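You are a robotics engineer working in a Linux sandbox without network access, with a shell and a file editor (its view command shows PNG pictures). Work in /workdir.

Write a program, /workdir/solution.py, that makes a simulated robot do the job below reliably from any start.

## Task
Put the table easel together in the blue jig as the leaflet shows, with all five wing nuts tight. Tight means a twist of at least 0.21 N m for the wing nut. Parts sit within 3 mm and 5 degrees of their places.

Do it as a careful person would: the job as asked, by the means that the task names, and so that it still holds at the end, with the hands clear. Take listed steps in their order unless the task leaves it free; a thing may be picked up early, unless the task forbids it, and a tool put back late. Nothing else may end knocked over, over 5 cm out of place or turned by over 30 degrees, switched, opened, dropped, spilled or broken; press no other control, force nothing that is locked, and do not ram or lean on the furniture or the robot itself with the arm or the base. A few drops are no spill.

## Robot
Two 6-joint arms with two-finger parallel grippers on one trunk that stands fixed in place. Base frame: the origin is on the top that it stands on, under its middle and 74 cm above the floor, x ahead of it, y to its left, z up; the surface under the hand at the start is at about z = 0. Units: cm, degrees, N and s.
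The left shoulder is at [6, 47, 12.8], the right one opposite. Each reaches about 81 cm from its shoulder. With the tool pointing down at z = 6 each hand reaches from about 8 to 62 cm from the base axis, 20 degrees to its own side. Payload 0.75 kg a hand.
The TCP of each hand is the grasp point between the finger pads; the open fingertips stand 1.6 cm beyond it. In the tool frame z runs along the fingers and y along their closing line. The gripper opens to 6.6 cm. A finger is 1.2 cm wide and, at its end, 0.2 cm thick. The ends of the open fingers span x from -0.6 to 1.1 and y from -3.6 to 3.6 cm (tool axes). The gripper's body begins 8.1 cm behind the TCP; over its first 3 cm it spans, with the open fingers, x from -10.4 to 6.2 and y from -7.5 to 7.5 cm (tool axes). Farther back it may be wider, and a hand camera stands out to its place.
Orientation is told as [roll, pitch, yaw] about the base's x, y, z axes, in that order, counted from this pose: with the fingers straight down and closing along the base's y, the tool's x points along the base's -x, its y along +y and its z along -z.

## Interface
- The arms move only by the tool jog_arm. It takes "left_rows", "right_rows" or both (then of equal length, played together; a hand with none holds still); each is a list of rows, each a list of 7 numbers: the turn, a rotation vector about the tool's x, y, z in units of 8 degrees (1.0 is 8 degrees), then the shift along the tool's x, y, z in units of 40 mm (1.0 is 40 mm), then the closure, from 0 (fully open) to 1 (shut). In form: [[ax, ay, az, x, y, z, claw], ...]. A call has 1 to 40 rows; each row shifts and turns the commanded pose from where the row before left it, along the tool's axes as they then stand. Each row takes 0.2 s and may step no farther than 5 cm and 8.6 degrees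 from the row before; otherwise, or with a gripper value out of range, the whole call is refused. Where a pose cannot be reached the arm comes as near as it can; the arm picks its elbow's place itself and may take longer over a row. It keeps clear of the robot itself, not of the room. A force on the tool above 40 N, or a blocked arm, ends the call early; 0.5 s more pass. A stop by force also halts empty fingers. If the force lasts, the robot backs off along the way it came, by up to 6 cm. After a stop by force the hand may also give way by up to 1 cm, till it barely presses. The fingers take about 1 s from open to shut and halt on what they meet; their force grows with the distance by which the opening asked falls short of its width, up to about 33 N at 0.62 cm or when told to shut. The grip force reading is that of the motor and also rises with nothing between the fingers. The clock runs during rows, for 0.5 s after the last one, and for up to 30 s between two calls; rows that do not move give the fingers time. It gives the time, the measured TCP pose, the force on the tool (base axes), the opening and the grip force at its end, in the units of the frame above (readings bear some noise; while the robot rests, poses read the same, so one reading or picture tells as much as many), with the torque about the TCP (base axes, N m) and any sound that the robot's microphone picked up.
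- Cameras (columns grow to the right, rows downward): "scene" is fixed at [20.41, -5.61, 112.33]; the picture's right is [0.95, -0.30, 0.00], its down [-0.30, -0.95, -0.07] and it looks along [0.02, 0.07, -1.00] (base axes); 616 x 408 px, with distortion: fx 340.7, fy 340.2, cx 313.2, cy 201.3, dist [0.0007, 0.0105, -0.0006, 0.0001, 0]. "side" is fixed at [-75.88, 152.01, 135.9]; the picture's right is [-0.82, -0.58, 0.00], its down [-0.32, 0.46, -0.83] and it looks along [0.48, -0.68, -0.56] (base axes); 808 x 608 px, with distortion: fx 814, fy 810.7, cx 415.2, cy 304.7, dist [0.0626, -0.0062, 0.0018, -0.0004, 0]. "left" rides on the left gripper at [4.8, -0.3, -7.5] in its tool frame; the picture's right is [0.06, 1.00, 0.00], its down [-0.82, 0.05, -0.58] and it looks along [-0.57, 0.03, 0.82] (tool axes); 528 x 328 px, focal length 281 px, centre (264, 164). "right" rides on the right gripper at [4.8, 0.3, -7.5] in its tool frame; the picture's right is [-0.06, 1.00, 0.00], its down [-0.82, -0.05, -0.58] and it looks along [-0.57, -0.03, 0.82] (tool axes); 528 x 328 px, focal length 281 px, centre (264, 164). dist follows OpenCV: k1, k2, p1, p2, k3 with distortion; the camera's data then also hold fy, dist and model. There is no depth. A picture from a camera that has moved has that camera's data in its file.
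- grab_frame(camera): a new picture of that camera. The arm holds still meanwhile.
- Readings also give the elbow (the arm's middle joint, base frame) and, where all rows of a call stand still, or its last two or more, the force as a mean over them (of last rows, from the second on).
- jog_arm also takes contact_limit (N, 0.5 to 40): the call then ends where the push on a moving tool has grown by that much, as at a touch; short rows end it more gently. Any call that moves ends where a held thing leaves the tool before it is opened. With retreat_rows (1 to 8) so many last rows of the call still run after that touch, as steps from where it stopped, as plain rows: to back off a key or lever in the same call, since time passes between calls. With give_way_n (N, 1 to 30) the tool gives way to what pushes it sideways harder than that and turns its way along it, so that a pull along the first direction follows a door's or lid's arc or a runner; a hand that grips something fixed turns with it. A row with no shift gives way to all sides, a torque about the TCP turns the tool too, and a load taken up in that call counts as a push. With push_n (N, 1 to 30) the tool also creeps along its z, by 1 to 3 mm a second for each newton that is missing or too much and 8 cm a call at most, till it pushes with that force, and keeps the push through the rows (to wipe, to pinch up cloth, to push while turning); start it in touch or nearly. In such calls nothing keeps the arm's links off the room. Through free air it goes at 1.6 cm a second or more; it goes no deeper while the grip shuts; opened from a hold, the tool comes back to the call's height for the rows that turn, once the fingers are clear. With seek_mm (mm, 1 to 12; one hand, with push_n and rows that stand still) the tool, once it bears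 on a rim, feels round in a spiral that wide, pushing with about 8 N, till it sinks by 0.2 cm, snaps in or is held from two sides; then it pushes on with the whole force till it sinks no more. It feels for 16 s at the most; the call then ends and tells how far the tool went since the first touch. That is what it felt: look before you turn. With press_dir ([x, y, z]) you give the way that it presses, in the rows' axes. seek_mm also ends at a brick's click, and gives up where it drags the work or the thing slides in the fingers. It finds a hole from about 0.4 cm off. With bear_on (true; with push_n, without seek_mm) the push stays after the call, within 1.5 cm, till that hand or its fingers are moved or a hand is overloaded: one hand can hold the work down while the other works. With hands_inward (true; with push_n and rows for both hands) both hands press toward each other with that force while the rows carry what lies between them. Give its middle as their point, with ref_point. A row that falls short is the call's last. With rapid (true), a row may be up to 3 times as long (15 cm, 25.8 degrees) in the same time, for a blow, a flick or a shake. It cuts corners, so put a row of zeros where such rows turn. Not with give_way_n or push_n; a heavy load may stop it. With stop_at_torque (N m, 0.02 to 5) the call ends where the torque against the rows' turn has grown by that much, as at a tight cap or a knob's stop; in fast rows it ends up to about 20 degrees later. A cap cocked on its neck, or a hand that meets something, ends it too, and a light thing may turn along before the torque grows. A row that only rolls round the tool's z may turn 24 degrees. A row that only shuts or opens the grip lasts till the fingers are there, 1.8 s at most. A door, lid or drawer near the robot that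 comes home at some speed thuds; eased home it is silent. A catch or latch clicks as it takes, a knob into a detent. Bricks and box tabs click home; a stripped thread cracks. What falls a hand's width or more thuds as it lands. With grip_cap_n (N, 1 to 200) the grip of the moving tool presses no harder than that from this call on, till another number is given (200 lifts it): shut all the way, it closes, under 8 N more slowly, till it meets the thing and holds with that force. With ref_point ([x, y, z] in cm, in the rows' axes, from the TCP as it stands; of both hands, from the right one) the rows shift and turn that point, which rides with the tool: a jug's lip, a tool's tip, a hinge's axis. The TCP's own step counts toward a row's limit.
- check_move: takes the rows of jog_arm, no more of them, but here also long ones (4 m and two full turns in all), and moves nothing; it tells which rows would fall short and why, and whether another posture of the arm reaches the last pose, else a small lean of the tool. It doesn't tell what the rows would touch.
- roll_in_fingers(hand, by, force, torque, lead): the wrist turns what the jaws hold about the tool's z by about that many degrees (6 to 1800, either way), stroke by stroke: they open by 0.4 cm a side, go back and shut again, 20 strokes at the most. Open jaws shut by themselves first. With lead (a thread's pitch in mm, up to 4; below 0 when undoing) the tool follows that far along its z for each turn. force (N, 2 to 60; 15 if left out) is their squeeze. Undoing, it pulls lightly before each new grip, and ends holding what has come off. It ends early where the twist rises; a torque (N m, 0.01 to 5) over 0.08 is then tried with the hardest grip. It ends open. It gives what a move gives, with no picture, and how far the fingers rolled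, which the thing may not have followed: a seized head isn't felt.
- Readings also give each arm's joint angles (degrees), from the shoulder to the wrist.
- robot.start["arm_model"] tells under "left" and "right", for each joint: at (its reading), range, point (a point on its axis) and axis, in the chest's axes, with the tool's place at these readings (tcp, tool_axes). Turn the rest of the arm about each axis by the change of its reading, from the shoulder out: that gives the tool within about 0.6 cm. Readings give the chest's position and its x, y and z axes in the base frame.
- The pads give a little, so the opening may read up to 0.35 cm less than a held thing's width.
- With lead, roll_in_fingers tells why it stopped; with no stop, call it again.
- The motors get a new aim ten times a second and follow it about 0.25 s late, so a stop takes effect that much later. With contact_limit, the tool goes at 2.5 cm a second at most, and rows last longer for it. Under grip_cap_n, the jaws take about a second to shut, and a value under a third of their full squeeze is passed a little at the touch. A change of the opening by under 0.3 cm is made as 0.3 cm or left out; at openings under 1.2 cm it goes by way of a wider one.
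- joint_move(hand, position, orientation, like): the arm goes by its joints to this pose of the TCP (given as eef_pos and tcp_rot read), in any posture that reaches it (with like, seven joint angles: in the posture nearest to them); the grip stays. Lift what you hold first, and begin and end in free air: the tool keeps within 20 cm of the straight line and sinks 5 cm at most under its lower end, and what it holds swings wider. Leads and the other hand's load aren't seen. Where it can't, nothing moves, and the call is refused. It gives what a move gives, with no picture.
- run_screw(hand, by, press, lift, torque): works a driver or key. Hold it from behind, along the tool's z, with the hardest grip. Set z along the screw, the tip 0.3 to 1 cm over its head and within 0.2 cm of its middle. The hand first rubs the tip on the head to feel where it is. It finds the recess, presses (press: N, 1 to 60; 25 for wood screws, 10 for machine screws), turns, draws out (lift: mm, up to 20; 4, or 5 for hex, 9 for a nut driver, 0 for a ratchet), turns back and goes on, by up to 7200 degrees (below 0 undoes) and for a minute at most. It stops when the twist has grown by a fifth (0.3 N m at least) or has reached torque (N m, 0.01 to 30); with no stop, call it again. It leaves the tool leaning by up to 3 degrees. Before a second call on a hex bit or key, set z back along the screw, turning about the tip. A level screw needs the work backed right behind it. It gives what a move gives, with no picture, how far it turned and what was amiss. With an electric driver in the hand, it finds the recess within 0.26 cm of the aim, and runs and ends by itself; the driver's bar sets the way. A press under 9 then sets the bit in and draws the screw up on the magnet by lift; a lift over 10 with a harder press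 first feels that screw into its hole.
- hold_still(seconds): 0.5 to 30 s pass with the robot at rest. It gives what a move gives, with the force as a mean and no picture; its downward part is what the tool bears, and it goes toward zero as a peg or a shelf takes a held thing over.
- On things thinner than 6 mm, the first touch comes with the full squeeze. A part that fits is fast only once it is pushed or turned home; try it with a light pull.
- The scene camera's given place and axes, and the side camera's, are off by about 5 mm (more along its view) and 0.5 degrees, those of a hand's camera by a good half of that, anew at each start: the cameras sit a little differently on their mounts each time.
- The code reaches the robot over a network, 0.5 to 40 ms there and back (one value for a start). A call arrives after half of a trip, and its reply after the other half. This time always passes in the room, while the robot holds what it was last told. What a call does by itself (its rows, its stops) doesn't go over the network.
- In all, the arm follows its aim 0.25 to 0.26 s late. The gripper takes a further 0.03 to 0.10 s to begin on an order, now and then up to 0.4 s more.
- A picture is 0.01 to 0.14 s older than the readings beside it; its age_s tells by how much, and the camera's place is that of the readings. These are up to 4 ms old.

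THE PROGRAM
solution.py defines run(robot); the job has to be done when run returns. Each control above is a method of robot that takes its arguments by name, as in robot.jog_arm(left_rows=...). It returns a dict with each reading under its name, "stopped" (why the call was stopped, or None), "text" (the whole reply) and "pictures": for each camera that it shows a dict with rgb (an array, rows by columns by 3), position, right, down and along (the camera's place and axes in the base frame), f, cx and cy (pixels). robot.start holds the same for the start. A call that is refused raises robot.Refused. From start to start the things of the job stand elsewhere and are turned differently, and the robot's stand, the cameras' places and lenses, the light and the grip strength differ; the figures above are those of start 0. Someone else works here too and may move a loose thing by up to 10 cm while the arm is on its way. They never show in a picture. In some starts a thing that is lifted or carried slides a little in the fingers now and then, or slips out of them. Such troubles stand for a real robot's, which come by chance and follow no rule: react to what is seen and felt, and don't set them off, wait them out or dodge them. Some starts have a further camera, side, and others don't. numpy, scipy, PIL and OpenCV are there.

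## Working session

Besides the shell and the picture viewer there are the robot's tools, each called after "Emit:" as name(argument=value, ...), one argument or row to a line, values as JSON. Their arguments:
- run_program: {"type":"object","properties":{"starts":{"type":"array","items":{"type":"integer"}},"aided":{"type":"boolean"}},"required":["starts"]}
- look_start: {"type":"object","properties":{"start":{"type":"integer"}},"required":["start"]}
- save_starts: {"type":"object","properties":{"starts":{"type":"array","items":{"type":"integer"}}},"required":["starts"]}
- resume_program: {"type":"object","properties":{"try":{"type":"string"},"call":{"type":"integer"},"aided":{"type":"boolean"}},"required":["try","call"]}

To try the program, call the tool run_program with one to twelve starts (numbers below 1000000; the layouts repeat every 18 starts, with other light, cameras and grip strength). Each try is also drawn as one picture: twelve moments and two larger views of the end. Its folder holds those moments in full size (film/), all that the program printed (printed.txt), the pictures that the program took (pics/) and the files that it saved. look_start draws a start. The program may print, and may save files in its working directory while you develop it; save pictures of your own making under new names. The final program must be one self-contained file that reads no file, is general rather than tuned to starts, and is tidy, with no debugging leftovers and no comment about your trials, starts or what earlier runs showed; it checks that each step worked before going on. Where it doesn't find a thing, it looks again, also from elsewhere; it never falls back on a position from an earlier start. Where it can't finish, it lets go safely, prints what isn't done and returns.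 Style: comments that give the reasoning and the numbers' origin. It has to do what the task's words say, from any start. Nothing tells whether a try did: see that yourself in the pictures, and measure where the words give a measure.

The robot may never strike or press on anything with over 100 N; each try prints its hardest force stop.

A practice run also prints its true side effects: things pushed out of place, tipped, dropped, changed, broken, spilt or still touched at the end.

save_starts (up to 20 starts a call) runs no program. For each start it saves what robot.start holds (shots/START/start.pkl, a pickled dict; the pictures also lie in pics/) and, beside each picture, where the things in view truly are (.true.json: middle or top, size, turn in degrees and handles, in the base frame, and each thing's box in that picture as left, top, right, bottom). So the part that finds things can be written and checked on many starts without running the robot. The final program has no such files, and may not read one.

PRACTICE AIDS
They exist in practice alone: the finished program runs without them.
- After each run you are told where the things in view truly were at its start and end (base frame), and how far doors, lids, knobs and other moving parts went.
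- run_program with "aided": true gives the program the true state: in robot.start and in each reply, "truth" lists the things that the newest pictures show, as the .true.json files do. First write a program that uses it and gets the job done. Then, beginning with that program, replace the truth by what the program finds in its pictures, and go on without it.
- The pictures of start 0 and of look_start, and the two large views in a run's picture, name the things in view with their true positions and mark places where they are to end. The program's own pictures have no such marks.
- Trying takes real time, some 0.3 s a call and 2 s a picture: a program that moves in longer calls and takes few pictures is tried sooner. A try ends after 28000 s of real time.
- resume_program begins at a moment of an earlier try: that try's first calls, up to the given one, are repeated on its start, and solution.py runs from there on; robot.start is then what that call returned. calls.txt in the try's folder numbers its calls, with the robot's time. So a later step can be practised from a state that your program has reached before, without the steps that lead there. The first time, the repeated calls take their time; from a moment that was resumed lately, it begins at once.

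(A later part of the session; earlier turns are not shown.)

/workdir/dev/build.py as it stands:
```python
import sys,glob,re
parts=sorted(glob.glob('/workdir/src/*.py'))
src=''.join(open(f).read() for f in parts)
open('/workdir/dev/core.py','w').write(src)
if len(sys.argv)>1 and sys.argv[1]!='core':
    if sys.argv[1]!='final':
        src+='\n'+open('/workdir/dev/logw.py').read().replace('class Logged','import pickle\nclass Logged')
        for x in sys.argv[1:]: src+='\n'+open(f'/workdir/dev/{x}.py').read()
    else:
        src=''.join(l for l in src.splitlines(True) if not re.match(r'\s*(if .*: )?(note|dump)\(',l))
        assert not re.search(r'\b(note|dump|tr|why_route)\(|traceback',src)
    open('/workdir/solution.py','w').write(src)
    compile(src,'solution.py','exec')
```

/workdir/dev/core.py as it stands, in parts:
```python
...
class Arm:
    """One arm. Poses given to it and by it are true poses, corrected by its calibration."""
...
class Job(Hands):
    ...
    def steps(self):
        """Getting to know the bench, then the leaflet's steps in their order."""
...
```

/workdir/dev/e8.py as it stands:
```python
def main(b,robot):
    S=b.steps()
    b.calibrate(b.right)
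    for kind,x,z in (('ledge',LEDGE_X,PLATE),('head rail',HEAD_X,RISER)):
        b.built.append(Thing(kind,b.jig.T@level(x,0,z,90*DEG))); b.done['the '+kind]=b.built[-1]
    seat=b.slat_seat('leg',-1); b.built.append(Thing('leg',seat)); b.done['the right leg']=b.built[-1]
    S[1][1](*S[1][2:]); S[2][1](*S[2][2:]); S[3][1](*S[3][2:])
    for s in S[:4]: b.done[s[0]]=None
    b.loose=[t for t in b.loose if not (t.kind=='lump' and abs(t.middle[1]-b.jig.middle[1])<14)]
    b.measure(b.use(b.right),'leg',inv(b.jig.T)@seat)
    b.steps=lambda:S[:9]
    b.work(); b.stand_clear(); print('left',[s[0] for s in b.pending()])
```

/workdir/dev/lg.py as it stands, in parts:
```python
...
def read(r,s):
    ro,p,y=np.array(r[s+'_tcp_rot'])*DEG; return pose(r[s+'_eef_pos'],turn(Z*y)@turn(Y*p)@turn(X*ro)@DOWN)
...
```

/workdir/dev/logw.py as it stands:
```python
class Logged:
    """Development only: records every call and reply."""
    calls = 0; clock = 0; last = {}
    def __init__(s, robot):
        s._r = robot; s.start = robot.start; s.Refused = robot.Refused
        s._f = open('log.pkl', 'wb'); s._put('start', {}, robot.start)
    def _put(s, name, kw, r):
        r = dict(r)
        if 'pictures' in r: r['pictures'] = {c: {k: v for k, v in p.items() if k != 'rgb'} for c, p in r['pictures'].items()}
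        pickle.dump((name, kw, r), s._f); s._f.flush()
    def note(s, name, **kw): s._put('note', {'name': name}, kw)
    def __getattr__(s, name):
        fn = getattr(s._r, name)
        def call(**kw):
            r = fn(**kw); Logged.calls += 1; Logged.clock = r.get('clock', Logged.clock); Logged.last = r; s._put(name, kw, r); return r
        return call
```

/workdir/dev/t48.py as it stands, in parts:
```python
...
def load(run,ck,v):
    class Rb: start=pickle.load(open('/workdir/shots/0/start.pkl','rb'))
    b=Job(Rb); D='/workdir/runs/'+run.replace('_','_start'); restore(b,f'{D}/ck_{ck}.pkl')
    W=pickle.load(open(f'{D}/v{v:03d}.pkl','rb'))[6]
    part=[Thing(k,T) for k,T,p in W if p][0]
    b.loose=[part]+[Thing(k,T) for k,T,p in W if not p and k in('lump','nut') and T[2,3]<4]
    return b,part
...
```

```bash
cd /workdir; ls runs/039_start278; cat runs/039_start278/notes.txt | cut -c1-250; cat runs/039_start278/printed.txt; tail -5 runs/039_start278/calls.txt; sed -n '/^class Arm/,/def see/p' src/40_arm.py | head -120
```

```text
calls.txt
film
film.png
log.pkl
notes.txt
pics
printed.txt
solution.py
Traceback (most recent call last):
  File "solution.py", line 2393, in run
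    try: main(b,robot)
         ~~~~^^^^^^^^^
  File "solution.py", line 2428, in main
    b.calibrate(b.right)
    ~~~~~~~~~~~^^^^^^^^^
  File "solution.py", line 1232, in calibrate
    raise Trouble(f"the {arm.side} camera does not find the jig")
<run_path>.Trouble: the right camera does not find the jig
[4|422s] end real=6.82
339 415.4 s grab_frame
340 416.5 s jog_arm
341 417.2 s jog_arm
342 421.6 s jog_arm
343 421.6 s grab_frame
class Arm:
    """One arm. Poses given to it and by it are true poses, corrected by its calibration."""

    def __init__(self, robot, side, room):
        self.robot, self.side, self.room = robot, side, room
        self.offsets, self.shift = np.zeros(6), np.zeros(3)   # of the joints' zeros, and of the arm's foot
        self.take(robot.start)
        self.aim = self.read
        self.given_mount = self.mount = inv(self.read) @ View(robot.start["pictures"][side], self.opening).read
        self.gape = min(self.opening, OPEN)       # the opening that is asked for
        self.cast = None                          # how red this arm's camera shows grey
        self.whims = cycle(np.array([0, 20, -20]) * DEG)     # so that a second look is taken from elsewhere
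        self.pressed = 0.0                        # how far the last descent's aim went on after the touch

    def take(self, reply):
        roll, pitch, yaw = np.array(reply[self.side + "_tcp_rot"]) * DEG
        self.read = pose(reply[self.side + "_eef_pos"], turn(Z * yaw) @ turn(Y * pitch) @ turn(X * roll) @ DOWN)
        self.opening = reply[self.side + "_opening"]
        self.force, self.torque = np.array(reply[self.side + "_force"]), np.array(reply[self.side + "_ft_torque"])

    def as_true(self, T):
        return pose(self.shift) @ tool_of(self.side, joints_of(self.side, T) + self.offsets)

    def as_read(self, T):
        return tool_of(self.side, self.joints(T))

    def joints(self, T):
        return joints_of(self.side, pose(-self.shift) @ T) - self.offsets

    @property
    def T(self):
        return self.as_true(self.read)

    @property
    def wrist(self):
        """The angle at which the last joint is aimed."""
        return joints_of(self.side, self.aim)[5]

    def strain(self, poses, opening, margin=5):
        """How awkward each of a stack of poses is: near the joints' ends, or with the gripper's body near the ground.

        It is infinite where the arm cannot go, keeping margin degrees from those ends."""
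        q = self.joints(poses)
        play = np.minimum(q - LOWEST, HIGHEST - q) / DEG
        strain, k = np.full(len(poses), np.inf), np.flatnonzero((play > margin).all(1) & (poses[:, 2, 2] < -np.cos(57 * DEG)))
        k = k[self.room.open_at(app(poses[k], hand_points(opening))).all(1)]
        k = k[self.room.spares_arm(self.side, q[k], opening, 0.2)]
        headroom = self.room.relief.headroom(app(poses[k], BODY), 1)
        strain[k] = np.where(headroom > 0.7, 2 * (ramp(-play[k], -25, 0) ** 2).sum(1) + ramp(-headroom, -2.2, -0.7), np.inf)
        return strain

    def reaches(self, T, opening, margin=5):
        return self.strain(T[None], opening, margin)[0] < np.inf

    # -------------------------------------------------------------- moving

    def rows(self, aims):
        """Rows that take the tool through these aims, which are poses as read. A row may be 5 cm and 8.6 degrees long."""
        rows = []
        for aim in aims:
            # An aim past a joint's range would stop the call, and might do so for every way out of an odd posture.
            aim = tool_of(self.side, np.clip(joints_of(self.side, aim), LOWEST + DEG, HIGHEST - DEG))
            start, whole = self.aim, gap(aim, self.aim)
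            count = int(max(norm(whole[:3]) / 4.8, norm(whole[3:]) / DEG / 8.4)) + 1
            for k in range(count):
                reached = moved(start, whole * (k + 1) / count)
                step, self.aim = inv(self.aim) @ reached, reached
                rows.append([*map(float, np.r_[turn_of(step) / DEG / 8, step[:3, 3] / 4, 1 - self.gape / OPEN])])
        return rows

    def play(self, rows, **options):
        """Gives why the arm stopped early, or None."""
        for first in range(0, len(rows), 40):
            try:
                reply = self.robot.jog_arm(**{self.side + "_rows": rows[first:first + 40]}, **options)
            except self.robot.Refused as refusal:
                raise Trouble(f"the {self.side} arm refused a move: {refusal}")
            self.take(reply)
            stopped = reply["stopped"] or ("out of reach" if "out of reach" in reply["text"] else None)
            if stopped:
                self.aim = self.read     # a stop drops the command
                return stopped
        return None

    def gripping(self, opening):
        """A row that only works the fingers."""
        self.gape = opening
        return [[0, 0, 0, 0, 0, 0, float(1 - opening / OPEN)]]

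    def rolling(self, angle, per_row=23 * DEG):
        """Rows that only roll the wrist, to this angle of its joint."""
        by = angle - self.wrist
        count = int(abs(by) / per_row) + 1
        self.aim = self.aim @ pose(R=turn(Z * by))
        return [[0, 0, float(by / count / DEG / 8), 0, 0, 0, float(1 - self.gape / OPEN)]] * count

    def aiming(self, T):
        """Rows that aim straight at a pose near by, but leave the wrist's roll as it is."""
        aim = self.eased(tool_of(self.side, np.r_[self.joints(T)[:5], self.wrist]))
        return [] if np.allclose(aim, self.aim, atol=1e-3) else self.rows([aim])

    def follow(self, aims):
        stopped = self.play(self.rows(aims) + self.gripping(self.gape))
        if stopped and stopped != "out of reach":
            raise Trouble(f"the {self.side} arm was {stopped}")
        # Falling a little short does no harm, since every next step starts from the readings.
        if stopped and norm(gap(aims[-1], self.read) * (1, 1, 1, 15, 15, 15)) > 3:
            raise Unreachable(f"the {self.side} arm does not get to {np.round(aims[-1][:3, 3])}")

    def way(self, start, end, step):
        """Aims from start to end: the place goes straight, the axes as the joints take them, so no joint wraps."""
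        q0, q1 = joints_of(self.side, start), joints_of(self.side, end)
        fine = np.linspace(0, 1, 25)
        axes = [tool_of(self.side, q0 + s * (q1 - q0))[:3, :3] for s in fine]
        swing = max(norm(turn_of(a.T @ b)) for a, b in zip(axes, axes[1:])) * 24 / DEG
        n = int(np.ceil(max(norm(end[:3, 3] - start[:3, 3]) / step, swing / 7.5, 1)))
        # Half steps at both ends ease the start and the stop.
        shares = (np.arange(n) + 0.5) / n if n > 2 else np.arange(1, n) / n
        return [pose(start[:3, 3] + s * (end[:3, 3] - start[:3, 3]), tool_of(self.side, q0 + s * (q1 - q0))[:3, :3])
                for s in shares] + [end]
```

```bash
cd /workdir; python - <<'EOF'
s=open('dev/e8.py').read()
s=s.replace("    S=b.steps()\n","""    S=b.steps()
    class Rb: start=pickle.load(open('/workdir/shots/0/start.pkl','rb'))
    for a in b.arms: a.given_mount=a.mount=Arm(Rb,a.side,b.room).mount
""")
open('dev/e8.py','w').write(s)
EOF
python dev/build.py d e7 e8
```

```text
(no output)
```

Emit:
resume_program(
  try="038_start278",
  call=339,
  aided=true,
)

```text
start 278: the program ran to its end; ended at 763 s after 251 calls; force stops 0; side effects: none; picture: runs/040_start278/film.png
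truly, at the start (base frame, cm): picture ledge middle [32.5, -25.8, 3.8], turned 5.0 degrees; head rail middle [32.9, -31.0, 3.0], turned 5.0 degrees; easel leg middle [31.9, 39.9, 1.7], turned -89.0 degrees; easel leg middle [32.1, 34.3, 1.7], turned -89.0 degrees; easel mast middle [32.3, 28.7, 1.7], turned -89.0 degrees; hinged prop middle [42.3, 23.3, 1.5], turned -89.0 degrees; thick washer middle [42.6, -39.0, 2.1], turned -85.0 degrees; wing nut middle [18.5, -34.9, 0.9], turned 50.0 degrees; wing nut middle [24.5, -45.3, 1.6], turned 23.0 degrees; wing nut middle [40.7, -42.7, 1.6], turned -158.0 degrees; wing nut middle [46.5, -37.6, 1.6], turned -110.0 degrees; wing nut middle [28.1, -35.7, 1.6], turned -34.0 degrees; easel jig middle [30.5, -1.6, 2.4], turned -90.0 degrees; easel leaflet middle [60.9, -1.1, 13.3], turned -91.0 degrees; prop leg middle [30.2, 23.1, 1.6], turned to 0.0 degrees (shut 0.0, open 30.0); rail board middle [33.2, -33.8, 1.0], turned -85.0 degrees
truly, at the end (base frame, cm): picture ledge middle [21.5, -1.6, 4.3], turned -90.0 degrees; head rail middle [39.5, -1.6, 5.7], turned 90.0 degrees; easel leg middle [31.9, 39.9, 1.7], turned -89.0 degrees; easel leg middle [30.1, -20.6, 0.6], turned -87.0 degrees; easel mast middle [32.3, 28.7, 1.7], turned -89.0 degrees; hinged prop middle [42.3, 23.3, 1.5], turned -89.0 degrees; thick washer middle [42.6, -39.0, 2.1], turned -85.0 degrees; wing nut middle [18.5, -34.9, 0.9], turned 50.0 degrees; wing nut middle [24.5, -45.3, 1.6], turned 23.0 degrees; wing nut middle [40.7, -42.7, 1.6], turned -158.0 degrees; wing nut middle [46.5, -37.6, 1.6], turned -110.0 degrees; wing nut middle [28.1, -35.7, 1.6], turned -34.0 degrees; rail board middle [33.2, -33.8, 1.0], turned -85.0 degrees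; leg board middle [32.2, 31.5, 0.6], turned -89.0 degrees; prop leg middle [30.2, 23.1, 1.6], turned to 0.0 degrees (shut 0.0, open 30.0); blue team shirt middle [60.4, 37.0, 3.1], its own corners (two of the hem, then the upper outer ends) [[63.6, 38.2, 0.9], [61.0, 38.8, 0.1], [54.6, 45.7, 0.1], [63.1, 27.1, 0.2]], the middle of its top edge [56.0, 35.4, 0.2], 21% lying open
truly, parts that move: prop leg turns from 0 (shut) to 30 (open) degrees: 0 at the start, 0 to 0 on the way, 0 at the end
Trouble with the left leg: the head rail has left its seat.
Trouble with the head rail: the right arm was stopped in row 10 (right hand): the held thing left the tool; the commanded pose is now the measured one.
Trouble with the right leg: no hand can take the leg as it lies.
Trouble with the right leg: no hand can take the leg as it lies.
Trouble with the right leg: no hand can take the leg as it lies.
Trouble with the right leg: no hand can take the leg as it lies.
Trouble with the right leg: no hand can take the leg as it lies.
Trouble with the right leg: no hand can take the leg as it lies.
Trouble with the right leg: no hand can take the leg as it lies.
left ['the right leg', 'the left leg', 'the mast']
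```

```bash
cd /workdir; cut -c1-230 runs/040_start278/notes.txt | head -70; sed -n '236,256p' src/60_handle.py
```

```text
[14|437s] calibrated n=6 misfit=0.71 jig=30.30,-1.81
[22|447s] board rail board 0.72/524 p=32.69,-33.97,0.91 yaw=4.89
[22|447s] lumps at=46,-38,1 18,-35,0 40,-43,1 24,-45,1 28,-36,1
[36|471s] calibrated n=6 misfit=0.82 jig=30.30,-1.81
[44|482s] board leg board 0.87/435 p=31.74,31.28,0.56 yaw=1.46
[44|482s] oblong #1 share=0.74 p=31.83,39.68,2.00 yaw=2.00
[48|489s] is leg #3 p=31.45,39.68,1.71 tilt=0.19 all=leg0.93 leg0.50 mas0.28 mas0.25 second=#2
[48|489s] oblong #4 share=0.69 p=32.33,23.18,2.00 yaw=2.00
[52|496s] is prop #6 p=31.96,22.93,1.54 tilt=0.17 all=pro0.73 pro0.45 mas0.30 mas0.26 second=#5
[52|496s] oblong #7 share=0.48 p=31.58,28.68,2.00 yaw=2.00
[56|502s] is mast #9 p=31.75,28.52,1.69 tilt=0.05 all=mas0.83 mas0.45 second=#8
[56|502s] lumps at=48,3,0
[61|510s] measured leg #11 score=0.73 gap=0.09,0.05,-0.17,0.20,0.94,0.13 second=#10 tr=[28.9,-9.4,5.5]y-80.0t1
[61|510s] missed? head rail 0.06/134 #12 marks=0.05
[65|517s] missed? head rail 0.01/86 #13 marks=0.01
[65|517s] TROUBLE step=the left leg why=the head rail has left its seat
[73|529s] still? leg rating=0.98 moved=0.07
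[73|529s] oblong #14 share=0.65 p=47.05,-4.80,2.00 yaw=86.00
[77|538s] is head rail #16 p=47.77,-4.49,1.87 tilt=0.19 all=hea0.81 hea0.26 hea0.25 hea0.23 second=#15
[77|538s] clear leg arm=right cost=0.45 at=-10.51,0.00,1.92 to=30.34,-26.81,1.62
[79|540s] hover leg 0.95/61 #17 marks=0.80 moved=-0.15,0.01,0.01
[97|557s] gripped leg short=0.01 opening=1.87 miss=0.01,-0.10,-0.01,0.13,-0.03,-0.18 pressed=0.35 F=3.90
[99|562s] TROUBLE step=the head rail why=the right arm was stopped in row 10 (right hand): the held thing left the tool; the commanded pose is now the 
[108|575s] still? head rail rating=0.78 moved=0.14
[108|575s] oblong #18 share=0.78 p=30.06,-20.93,2.00 yaw=4.00
[112|581s] is leg #20 p=29.84,-20.83,0.57 tilt=0.10 all=leg0.93 leg0.49 second=#19
[112|581s] lumps at=47,-38,1 41,-43,1 28,-36,1 18,-35,0 24,-46,0
[112|581s] shift head rail arm=right cost=6.56 at=0.00,0.58,3.07 lean=15.18 then=15.00 rest=0.00 to=30.30,-1.81,3.45 w=0.50 open=2.30
[114|585s] hover head rail 0.80/166 #21 marks=0.67 moved=0.04,-0.05,0.03
[135|604s] gripped head rail short=-0.16 opening=0.42 miss=-0.05,-0.10,-0.03,0.17,-0.04,-0.01 pressed=0.78 F=1.10
[148|620s] laid head rail short=0.10 pressed=0.09 opening=0.42 F=3.60
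[150|623s] plan head rail arm=right cost=0.00 at=-2.17,0.00,1.92 lean=0.00 then=0.00 rest=0.00 to=39.30,-1.80,5.65 w=2.20 open=4.00
[152|628s] hover head rail 0.88/149 #22 marks=0.76 moved=-0.04,0.01,0.03
[169|644s] gripped head rail short=-0.01 opening=2.08 miss=0.03,-0.02,0.06,0.07,0.25,0.02 pressed=0.00 F=5.30
[172|648s] held head rail 0.55/118 #23 marks=0.42 G=0.07,-0.01,-0.15,-0.28,0.82,-0.31
[172|648s] held head rail 0.57/120 #24 marks=0.44 G=0.10,-0.01,-0.17,-0.36,0.97,-0.30
[177|652s] held head rail 0.59/98 #25 marks=0.54 G=0.03,0.01,-0.05,-0.14,-0.71,0.15
[177|652s] held head rail 0.60/98 #26 marks=0.56 G=0.03,0.01,-0.06,-0.13,-0.76,0.15
[194|667s] lowered head rail short=0.20 miss=-0.01,0.04,-0.20,-1.18,0.29,-0.15 force=5.60,6.80,11.10 pressed=1.35
[200|679s] measured head rail #28 score=0.88 gap=0.01,0.02,0.13,0.01,-0.43,-0.20 second=#27 tr=[39.5,-1.6,5.7]y90.0t0
[200|679s] DONE step=the head rail
[200|679s] TROUBLE step=the right leg why=no hand can take the leg as it lies
[208|692s] still? leg rating=0.91 moved=0.13
[208|692s] lumps at=47,-38,1 18,-35,0 27,-36,1 42,-42,1
[208|692s] TROUBLE step=the right leg why=no hand can take the leg as it lies
[216|705s] still? leg rating=0.92 moved=0.15
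[216|705s] lumps at=47,-38,1 28,-36,1 47,-21,0
[216|705s] TROUBLE step=the right leg why=no hand can take the leg as it lies
[224|718s] still? leg rating=0.94 moved=0.15
[224|718s] lumps at=28,-36,1 18,-35,0 41,-43,1 39,-43,1 48,-5,0 48,-1,0
[224|718s] TROUBLE step=the right leg why=no hand can take the leg as it lies
[232|732s] still? leg rating=0.87 moved=0.14
[232|732s] lumps at=47,-38,1 18,-35,0 27,-36,1 41,-42,1 47,-20,0 47,-17,0
[232|732s] TROUBLE step=the right leg why=no hand can take the leg as it lies
[240|744s] still? leg rating=0.91 moved=0.15
[240|744s] lumps at=47,-38,1 28,-36,1 48,-9,0
[240|744s] TROUBLE step=the right leg why=no hand can take the leg as it lies
[248|756s] still? leg rating=0.93 moved=0.15
[248|756s] lumps at=28,-36,1 18,-35,0 41,-42,1 48,-1,0 48,-5,0 39,-43,1 47,-16,0 48,-8,0 48,2,0 48,-10,0 48,-13,0
[248|756s] TROUBLE step=the right leg why=no hand can take the leg as it lies
[251|763s] end real=440.59
        stances = [((rest / 25) ** 2, turn(X * rest * DEG * np.sign(part.T[2, 1]))) for rest in rests]
        hold = self.best_shift(part, righting_holds(part, ground), stances) if abs(part.T[2, 0]) < 0.25 else None
        if hold and hold.cost < enough:
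            return hold
        # Laid in the open first, it is easier to stand up.
        holds = shifting_holds(part, ground)
        if tilt(part.T) > 160:      # a nut that stands on its wings is let go aslant, so that it topples
            return self.best_shift(part, holds, [(0, turn(X * s * 155 * DEG)) for s in (1, -1)])
        as_it_is = [(0, turn(Z * -heading(part.T[:3, 0])) @ part.T[:3, :3] if part.kind == "nut" else
                     turn(X * 90 * DEG * np.sign(part.T[2, 1])))]
        easy = self.with_arms([replace(hold, cost=0) for hold in righting_holds(part, ground, (30, -46))])
        rough = self.best_shift(part, holds, as_it_is, easy) or self.best_shift(part, holds, as_it_is)
        return hold if hold and not (rough and rough.cost + 3 < hold.cost) else rough

    def best_push(self, thing, strokes):
        """How shut fingers best make one of the strokes (cost, start, way) at a thing: the arguments for push(), or None."""
        relief, best = Relief(self.world(thing)), (np.inf, None)
        leans = [(0, Z * 0)] + [(lean / 30, turn(Z * yaw) @ X * lean * DEG) for lean in (14, 28) for yaw in AROUND]
        costs, axes = map(np.array, zip(*((cost, hanging(yaw, lean)) for cost, lean in leans for yaw in AROUND)))
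        tips = app(pose(np.zeros((len(axes), 3)), axes), both_fingers(FINGERTIP, 0))
        for cost, start, way in strokes:
```

View /workdir/runs/040_start278/film.png

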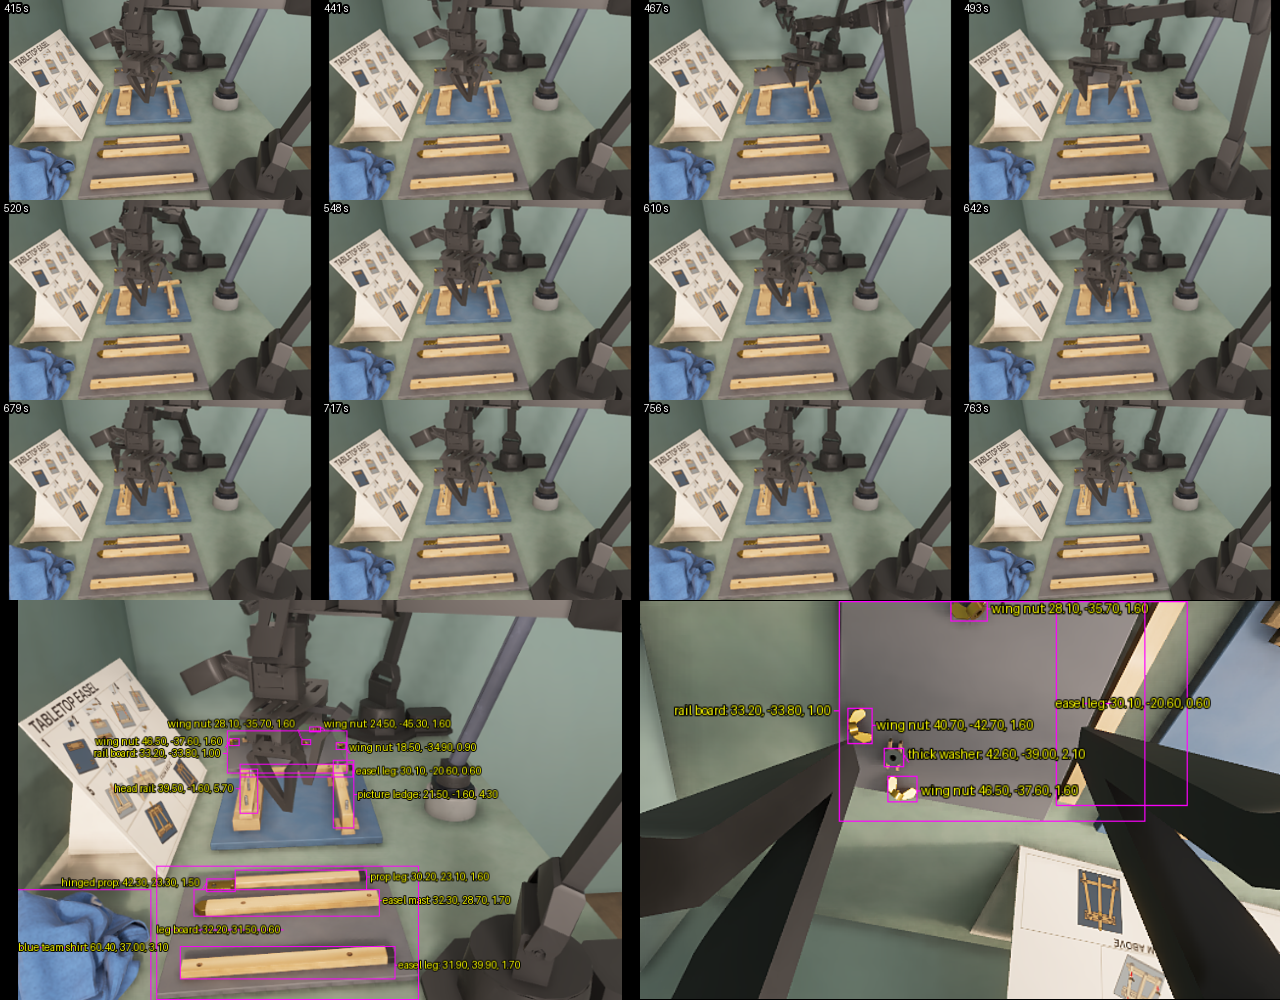

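```bash
cd /workdir; sed -n '1,125p' src/20_shapes.py | grep -v '^\s*$' | cut -c1-170; sed -n '/^class Relief/,/^class Room/p' src/*.py | head -60
```

```text
# ------------------------------------------------------------------ shapes
# Every thing is a set of convex solids, each of one material. Sizes were
# measured by fitting these models to hand-camera pictures from many sides.
TABLE, WOOD, BLUE, GREY, BLACK, BRASS, STEEL, HOLE = range(8)
COLOURS = [(105, 115, 92), (205, 160, 105), (75, 100, 130), (95, 85, 85),
           (40, 38, 38), (150, 105, 30), (140, 140, 140), (45, 30, 20)]
class Solid:
    """A convex solid: its faces as planes, and points along its edges.
    An edge point is a row of place, tangent, the two faces' normals, and a
    flag for the shallow edges of round things, which show only in outline."""
    def __init__(self, corners, material, step=0.35, shallow=25):
        corners = np.array(corners, float)
        hull = ConvexHull(corners)
        self.material = material
        self.corners = corners[hull.vertices]
        self.middle = self.corners.mean(0)
        self.radius = norm(self.corners - self.middle).max()
        self.planes = hull.equations[np.unique(np.round(hull.equations, 4) + 0.0, axis=0, return_index=True)[1]]
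        edges = []
        for face, (ends, neighbours) in enumerate(zip(hull.simplices, hull.neighbors)):
            for k, other in enumerate(neighbours):
                n1, n2 = hull.equations[face, :3], hull.equations[other, :3]
                if other > face and n1 @ n2 < 0.9999:
                    a, b = corners[ends[k - 1]], corners[ends[k - 2]]
                    n = max(1, round(norm(b - a) / step))
                    edges += [[*(a + (b - a) * (i + 0.5) / n), *unit(b - a), *n1, *n2, n1 @ n2 > np.cos(shallow * DEG)]
                              for i in range(n)]
        self.edges = np.array(edges, float)
    def depth_along(self, eye, rays):
        """Where each ray from the eye enters the solid; infinite for those that miss."""
        slope = rays @ self.planes[:, :3].T
        t = -(self.planes[:, :3] @ eye + self.planes[:, 3]) / np.where(slope == 0, 1e-9, slope)
        enter, leave = np.where(slope < 0, t, 0).max(1), np.where(slope >= 0, t, np.inf).min(1)
        return np.where(leave - enter > 0.03, enter, np.inf)
class Shape:
    """Solids, and round holes given as (x, z of the mouth, radius, +1 or -1 as it faces up or down)."""
    def __init__(self, solids, holes=()):
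        self.solids = solids
        a = np.arange(12) * 30 * DEG
        c, s, o = np.cos(a), np.sin(a), np.zeros(12)
        rims = [np.stack([x + r * c, r * s, z + o, -s, c, o, o, o, up + o, o, o, up + o, o], 1)
                for x, z, r, up in holes]
        self.edges = np.vstack([solid.edges for solid in solids] + rims)
        self.owner = np.concatenate([np.full(len(solid.edges), k) for k, solid in enumerate(solids)]
                                    + [np.full(12, -1)] * len(rims))
        self.material = np.array([solid.material for solid in solids] + [HOLE])[self.owner]
        self.corners = np.vstack([solid.corners for solid in solids])
        self.middle = (self.corners.min(0) + self.corners.max(0)) / 2
        self.radius = norm(self.corners - self.middle).max()
def box(xs, ys, zs):
    return [(x, y, z) for x in xs for y in ys for z in zs]
def disc(x, z, r, n=16):
    return [(x + r * np.cos(a), r * np.sin(a), z) for a in np.arange(n) * 2 * np.pi / n]
def peg(x, foot, length, r, material=STEEL):
    top = foot + length
    return Solid(disc(x, foot, r) + disc(x, top - 0.1, r) + disc(x, top, r - 0.1), material)
def bar(half_length, half_width, height, bevel=0.2):
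    """A rail's wood, with its rounded long edges."""
    xs = -half_length, half_length
    return Solid(box(xs, (-half_width, half_width), (bevel, height - bevel))
                 + box(xs, (bevel - half_width, half_width - bevel), (0, height)), WOOD, shallow=50)
def through(x, thickness, r):
    return [(x, thickness, r, 1), (x, 0, r, -1)]
# The jig's x runs from the ledge's seat to the head rail's; the origin is
# under the middle of its plate.
PLATE, RISER = 1.6, 3.8              # heights of the two seats
LEDGE_X, HEAD_X = -9.0, 9.0
LEDGE_HEIGHT, RAIL_HEIGHT = 3.4, 1.2
LEDGE_STUD, HEAD_STUD = 9.2, 6.0     # the outer studs' distance from the middle
STUD, LONG_STUD, DOWEL = 1.9, 2.5, 1.0
SLAT, LEAF = 1.1, 0.3                # thickness of legs and mast, and of the prop's brass leaf
BOARD, STAND = 1.1, (9, -6, 1.9)      # the boards' thickness; the top of the washer's stand on the rail board
OPEN = 6.6
def jig_shape():
    def guide(xs, ys, z):
        xs, ys = sorted(xs), sorted(ys)
        return Solid(box(xs, ys, (z, z + 0.7))
                     + box((xs[0] + 0.2, xs[1] - 0.2), (ys[0] + 0.2, ys[1] - 0.2), (z + 0.9,)), WOOD)
    solids = [Solid(box((-15, 15), (-13.5, 13.5), (0.15, PLATE)), BLUE, 0.6),
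              Solid(box((HEAD_X - 2.4, HEAD_X + 2.4), (-9.5, 9.5), (PLATE, RISER)), WOOD)]
    for x, z, half_width, half_length in ((HEAD_X, RISER, 1.14, 8.1), (LEDGE_X, PLATE, 1.04, 11.08)):
        for s in (1, -1):
            cheek = s * (half_length - 3.55), s * (half_length - 0.55)
            solids += [guide((x + t * half_width, x + t * (half_width + 1.12)), cheek, z) for t in (1, -1)]
            solids.append(guide((x - 1.2, x + 1.2), (s * half_length, s * (half_length + 1.12)), z))
    return Shape(solids)
NUT_BODY, WING_TIP = 0.68, (1.6, 1.22)      # the body's height and radius; a wing's outermost point
WASHER, WASHER_RADIUS = 0.3, 0.9
def nut_shape():
    wing = [(0.43, 0.79), (0.72, 0.15), (1.45, 0.7), WING_TIP, (1.48, 1.75), (0.93, 1.76)]
    solids = [Solid(disc(0, 0, NUT_BODY, 20) + disc(0, NUT_BODY, NUT_BODY, 20), BRASS, 0.2)]
    solids += [Solid([(s * x, y, z) for x, z in wing for y in (-0.12, 0.12)], BRASS, 0.2) for s in (1, -1)]
    return Shape(solids, through(0, NUT_BODY, 0.23))
# One finger in the tool frame, its y counted from the pad: a tapering blade and a round knuckle.
class Relief:
    """The height of whatever lies on each spot of the table."""
    LOW, CELL, CELLS = np.array([-15, -75]), 0.2, np.array([500, 750])

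    def __init__(self, things):
        self.maps = {0: np.zeros(self.CELLS, np.float32)}
        solids = [app(thing.T, solid.corners) for thing in things for solid in thing.shape.solids]
        for corners in sorted(solids, key=lambda corners: corners[:, 2].max()):
            cells = (corners[:, :2] - self.LOW)[:, ::-1] / self.CELL * 8
            cv2.fillConvexPoly(self.maps[0], cv2.convexHull(cells.astype(np.int32)), corners[:, 2].max(), shift=3)

    def under(self, points, reach=0):
        """The greatest height within reach of each point; with a negative reach, the least."""
        if reach not in self.maps:
            around = cv2.getStructuringElement(cv2.MORPH_ELLIPSE, (2 * round(abs(reach) / self.CELL) + 1,) * 2)
            self.maps[reach] = (cv2.dilate if reach > 0 else cv2.erode)(self.maps[0], around)
        cells = np.clip(np.round((points[..., :2] - self.LOW) / self.CELL), 0, self.CELLS - 1).astype(int)
        return self.maps[reach][cells[..., 0], cells[..., 1]]

    def headroom(self, points, reach=0):
        """How far the points could sink before one of them touches."""
        return (points[..., 2] - self.under(points, reach)).min(-1)

# ------------------------------------------------------------------ measuring in pictures

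def tones(rgb):
    """Log brightness and two log colour ratios: their steps at an edge change little with light or colour cast."""
    r, g, b = np.moveaxis(np.log(np.asarray(rgb, np.float32) + 12), -1, 0)
    return np.stack([(r + g + b) * 0.117, (r - b) * 0.7, (g - (r + b) / 2) * 1.4], -1)


def ramp(value, low, high):
    return np.clip((value - low) / (high - low), 0, 1)


TONES = tones(COLOURS)


class View:
    """A hand-camera picture, with the camera's pose T and the mask of what the fingers leave open."""

    def __init__(self, picture, opening):
        self.rgb, self.opening = picture["rgb"], opening
        self.f, self.centre = picture["f"], np.array([picture["cx"], picture["cy"]]) - 0.5
        self.size = np.array(self.rgb.shape[1::-1])
        self.smooth = cv2.GaussianBlur(self.rgb.astype(np.float32), (0, 0), 0.7)
        self.tones = tones(self.smooth)
        u, _, v = np.linalg.svd(np.stack([picture["right"], picture["down"], picture["along"]], 1))
        self.T = self.read = pose(picture["position"], u @ v)
        self.open = np.ones(self.rgb.shape[:2], bool)
        self.cast = 0.0
        self.aligned = False      # whether T has been corrected by the jig

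    def place(self, tool, mount, margin=4):
        self.tool, self.T = tool, tool @ mount
        fingers = self.cover(Thing("fingers", tool, finger_shape(self.opening)))
        self.open = cv2.dilate(fingers, np.ones((2 * margin + 1,) * 2)) == 0

    def warmth(self):
        """How surely each pixel shows wood or brass: redder than the camera's grey (cast), or a glint."""
```

```bash
cd /workdir; sed -n '125,228p' src/20_shapes.py | grep -v '^\s*$' | cut -c1-170; sed -n '/^class Room/,/^class Arm/p' src/40_arm.py | head -70;  sed -n '/def sink/,/def see/p' src/40_arm.py | head -70
```

```text
# One finger in the tool frame, its y counted from the pad: a tapering blade and a round knuckle.
TIP, TIP_X = 1.67, 0.33              # a fingertip's edge lies this far along the tool's z; its middle, along x
FINGERTIP = box((TIP_X - 0.48, TIP_X + 0.48), (0.01, 0.25), (TIP,))
MID_BLADE = box((-1.95, 1.79), (0.51, 2.44), (-3.27,))
BLADE = FINGERTIP + box((2.04,), (0.6, 3.0), (-4.5,)) + box((-2.95, 1.0), (0.78, 3.6), (-6,))
KNUCKLE = [(x, y, z) for y in (0.65, 2.6) for x, z in
           ((1.9, -3.9), (2.4, -4.3), (2.6, -4.8), (2.6, -5.4), (2.3, -5.8), (1.5, -6.6), (1.0, -4.3), (0, -7))]
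def lower_blade():
    """Points all over the lowest 5 cm of a finger, for checking what it would touch."""
    tip, root = np.array(FINGERTIP), np.array(MID_BLADE)
    rings = np.concatenate([tip + share * (root - tip) for share in (0, 0.1, 0.2, 0.35, 0.5, 0.75, 1)])
    rings = rings.reshape(-1, 2, 2, 3)
    return np.vstack([rings[:, 0] + share * (rings[:, 1] - rings[:, 0]) for share in np.linspace(0, 1, 5)]).reshape(-1, 3)
LOWER_BLADE = lower_blade()
def both_fingers(points, opening):
    points = np.array(points) + Y * opening / 2
    return np.vstack([points, points * (1, -1, 1)])
def finger_shape(opening):
    return Shape([Solid(corners, BLACK, 5) for piece in (BLADE, KNUCKLE) for corners in np.split(both_fingers(piece, opening), 2)])
def blade_outline():
    """The straight part of the open fingers' outline, which shows where the camera sits on the hand."""
    solids = [Solid(corners, BLACK, 0.15) for corners in np.split(both_fingers(FINGERTIP + MID_BLADE, OPEN), 2)]
    for solid in solids:
        solid.edges = solid.edges[solid.edges[:, 2] > -2.2]
        solid.edges[:, 12] = 1
    return Shape(solids)
# Rails run along their own x, studs up. Slats have their origin under the
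# hole that goes on the head rail, and reach along -x to the ledge.
LEG_HOLE, MAST_HOLE, BORE = -18.28, -18.0, 0.35
SHAPES = {
    "jig": jig_shape(),
    "head rail": Shape([bar(8, 1.1, RAIL_HEIGHT), peg(0, RAIL_HEIGHT, LONG_STUD, 0.25)]
                       + [peg(x, RAIL_HEIGHT, STUD, 0.25) for x in (-HEAD_STUD, HEAD_STUD)]),
    "ledge": Shape([bar(11, 1, LEDGE_HEIGHT), peg(0, LEDGE_HEIGHT, DOWEL, 0.28, WOOD)]
                   + [peg(x, LEDGE_HEIGHT, STUD, 0.25) for x in (-LEDGE_STUD, LEDGE_STUD)]),
    "leg": Shape([Solid(box((-22.92, 2.2), (-1, 1), (0, SLAT)), WOOD), Solid(box((-23.88, -22.92), (-1, 1), (0, SLAT)), BLACK)],
                 through(0, SLAT, BORE) + through(LEG_HOLE, SLAT, BORE)),
    "mast": Shape([Solid(box((-19.3, 5.3), (-1.1, 1.1), (0, SLAT)), WOOD),
                   Solid(box((5.3, 5.9), (-1.1, 1.1), (0, SLAT)) + box((6.9,), (-0.12, 0.12), (0.2, 1)), BRASS)],
                  through(0, SLAT, BORE) + through(MAST_HOLE, SLAT, BORE)),
    "prop": Shape([Solid(box((-22.2, -3.2), (-0.9, 0.9), (0, 0.9)), WOOD),
                   Solid(box((-23.15, -22.2), (-0.9, 0.9), (0, 0.9)), BLACK),
                   Solid(box((-3.1, 1), (-1, 1), (0, LEAF)), BRASS)], through(0, LEAF, 0.31)),
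    "washer": Shape([Solid(disc(0, 0, WASHER_RADIUS, 24) + disc(0, WASHER, WASHER_RADIUS, 24), STEEL, 0.2)],
                    through(0, WASHER, 0.3)),
    "nut": nut_shape(),
    "lump": Shape([Solid(disc(0, 0, 1.5) + disc(0, 1.6, 1.5), BRASS)]),      # what may be a nut, seen from afar
    "rail board": Shape([Solid(box((-14, 14), (-11.5, 11.5), (0, BOARD)), GREY, 0.6)]
                        + [Solid(box((7.5, 10.5), (y - 0.15, y + 0.15), (BOARD, STAND[2])), WOOD) for y in (-6.45, -5.55)]),
    "leg board": Shape([Solid(box((-15.5, 15.5), (-11.5, 11.5), (0, BOARD)), GREY, 0.6)]),
}
class Thing:
    def __init__(self, kind, T, shape=None):
        self.kind, self.T, self.shape = kind, T, shape or SHAPES[kind]
    @property
    def middle(self):
        return app(self.T, self.shape.middle)
    @property
    def corners(self):
        return app(self.T, self.shape.corners)
    def overlaps(self, other):
        """Whether, seen from above, this thing's edges cross the other."""
        return Relief([other]).under(app(self.T, self.shape.edges[:, :3])).any()
class Relief:
    """The height of whatever lies on each spot of the table."""
    LOW, CELL, CELLS = np.array([-15, -75]), 0.2, np.array([500, 750])
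    def __init__(self, things):
        self.maps = {0: np.zeros(self.CELLS, np.float32)}
        solids = [app(thing.T, solid.corners) for thing in things for solid in thing.shape.solids]
        for corners in sorted(solids, key=lambda corners: corners[:, 2].max()):
            cells = (corners[:, :2] - self.LOW)[:, ::-1] / self.CELL * 8
            cv2.fillConvexPoly(self.maps[0], cv2.convexHull(cells.astype(np.int32)), corners[:, 2].max(), shift=3)
    def under(self, points, reach=0):
        """The greatest height within reach of each point; with a negative reach, the least."""
        if reach not in self.maps:
            around = cv2.getStructuringElement(cv2.MORPH_ELLIPSE, (2 * round(abs(reach) / self.CELL) + 1,) * 2)
            self.maps[reach] = (cv2.dilate if reach > 0 else cv2.erode)(self.maps[0], around)
        cells = np.clip(np.round((points[..., :2] - self.LOW) / self.CELL), 0, self.CELLS - 1).astype(int)
        return self.maps[reach][cells[..., 0], cells[..., 1]]
    def headroom(self, points, reach=0):
        """How far the points could sink before one of them touches."""
        return (points[..., 2] - self.under(points, reach)).min(-1)
class Room:
    """The free space. The bench's corner and the leaflet lie at fixed distances from where the jig was set out."""

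    def __init__(self, things):
        self.jig = np.array([25.0, 0])     # the tightest case, until the jig has been seen
        self.things, self.charted, self.chart = things, None, None

    @property
    def relief(self):
        state = [thing.T.tobytes() for thing in self.things()]
        if state != self.charted:
            self.charted, self.chart = state, Relief(self.things())
        return self.chart

    def open_at(self, points):
        """Which points are clear of the walls, the slanting leaflet, the arms' feet and the camera's pole."""
        x, y, z = np.moveaxis(points, -1, 0)
        jig_x, jig_y = self.jig
        behind = np.where(abs(y - jig_y) < 32, jig_x + 18.5 + 0.5 * z, jig_x + 39)
        off_robot = (np.hypot(x, y) > 6.5 - 2.3 * ramp(z, 7, 10)) & (np.hypot(x - 6, abs(y) - 47) > 7.5)
        return (y > jig_y - 55.5) & (x < behind) & off_robot

    def on_table(self, points):
        """Which points lie over open table; the floor beyond its edges is as warm in colour as wood."""
        return self.open_at(points) & (points[..., 0] > 3) & (points[..., 1] < self.jig[1] + 60)

    def spares_arm(self, side, q, opening, margin=0.0):
        """Whether a posture keeps the elbow off the side wall, and the hand off the arm's own foot.

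        Near its foot an arm leans back; its elbow is about 5 cm thick. The room
        that the robot keeps round the five-sided foot was measured with check_move."""
        points = app(tool_of(side, q), hand_points(opening))
        out, z = points[..., :2] - SHOULDER[side][:2], points[..., 2]
        foot = np.interp(z, (8, 11, 15.5, 18), (12, 8, 8, 0)) - 0.6 * np.cos(5 * heading(out)) * (z < 11)
        return (elbow_of(side, q)[..., 1] > self.jig[1] - 50.6 + margin) & (norm(out) > foot + margin).all(-1)


class Arm:
    def sink(self, T, meet=0.0, within=0.1, press=4):
        """Come down onto T, steering until the height meet above it. Gives how far above T the tool ends.

        The soft joints rest millimetres off their aim, but keep that lead while
        they go on one way; so the steps shrink toward the meeting and never go
        back. A touch is told by the upward force passing that of friction by press."""
        # The arm gives 8 N a cm at 50 cm from its shoulder but 50 N at 20 cm, so there it feels in shorter steps.
        feel = np.clip(0.005 * norm(T[:2, 3] - SHOULDER[self.side][:2]), 0.09, 0.25)
        friction, waits, behind = 4.0, 0, 0.0
        for _ in range(70):
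            miss = self.miss(T)
            height = -miss[2]
            if height < 0.05 or behind > 7 * feel or self.force[2] > friction + press * (1 if behind > 0.8 * feel else 3):
                break
            step = self.correction(T) * (0.8 if height > meet + 1 else 0.55 if height > meet - 0.1 else 0)
            down = max(min(0.14, feel), 0.27 * (height - meet - 0.3)) if height > meet - 0.3 else min(feel, height + 0.05)
            if 0 < height - meet < 0.5 and norm(miss[:2]) > within and waits < 4:
                down, waits = 0.03, waits + 1
            self.follow([self.nudged(step - np.r_[0, 0, down, 0, 0, 0])])
            gone = height + self.miss(T)[2]
            behind = max(0, behind + 0.8 * down - gone)
            if gone > 0.6 * down and height > meet + 0.4:
                friction = max(friction, self.force[2])
        self.pressed = behind / 0.8
        return -self.miss(T)[2]

    def grip(self, opening, lift=0.0):
        """Work the fingers, after raising the aim by lift. A stop by force halts them, so they get a second order."""
        if self.play(self.rows([self.nudged(Z * lift)] if lift else []) + self.gripping(opening)):
            self.play(self.gripping(opening))

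    # -------------------------------------------------------------- seeing

    def see(self):
```

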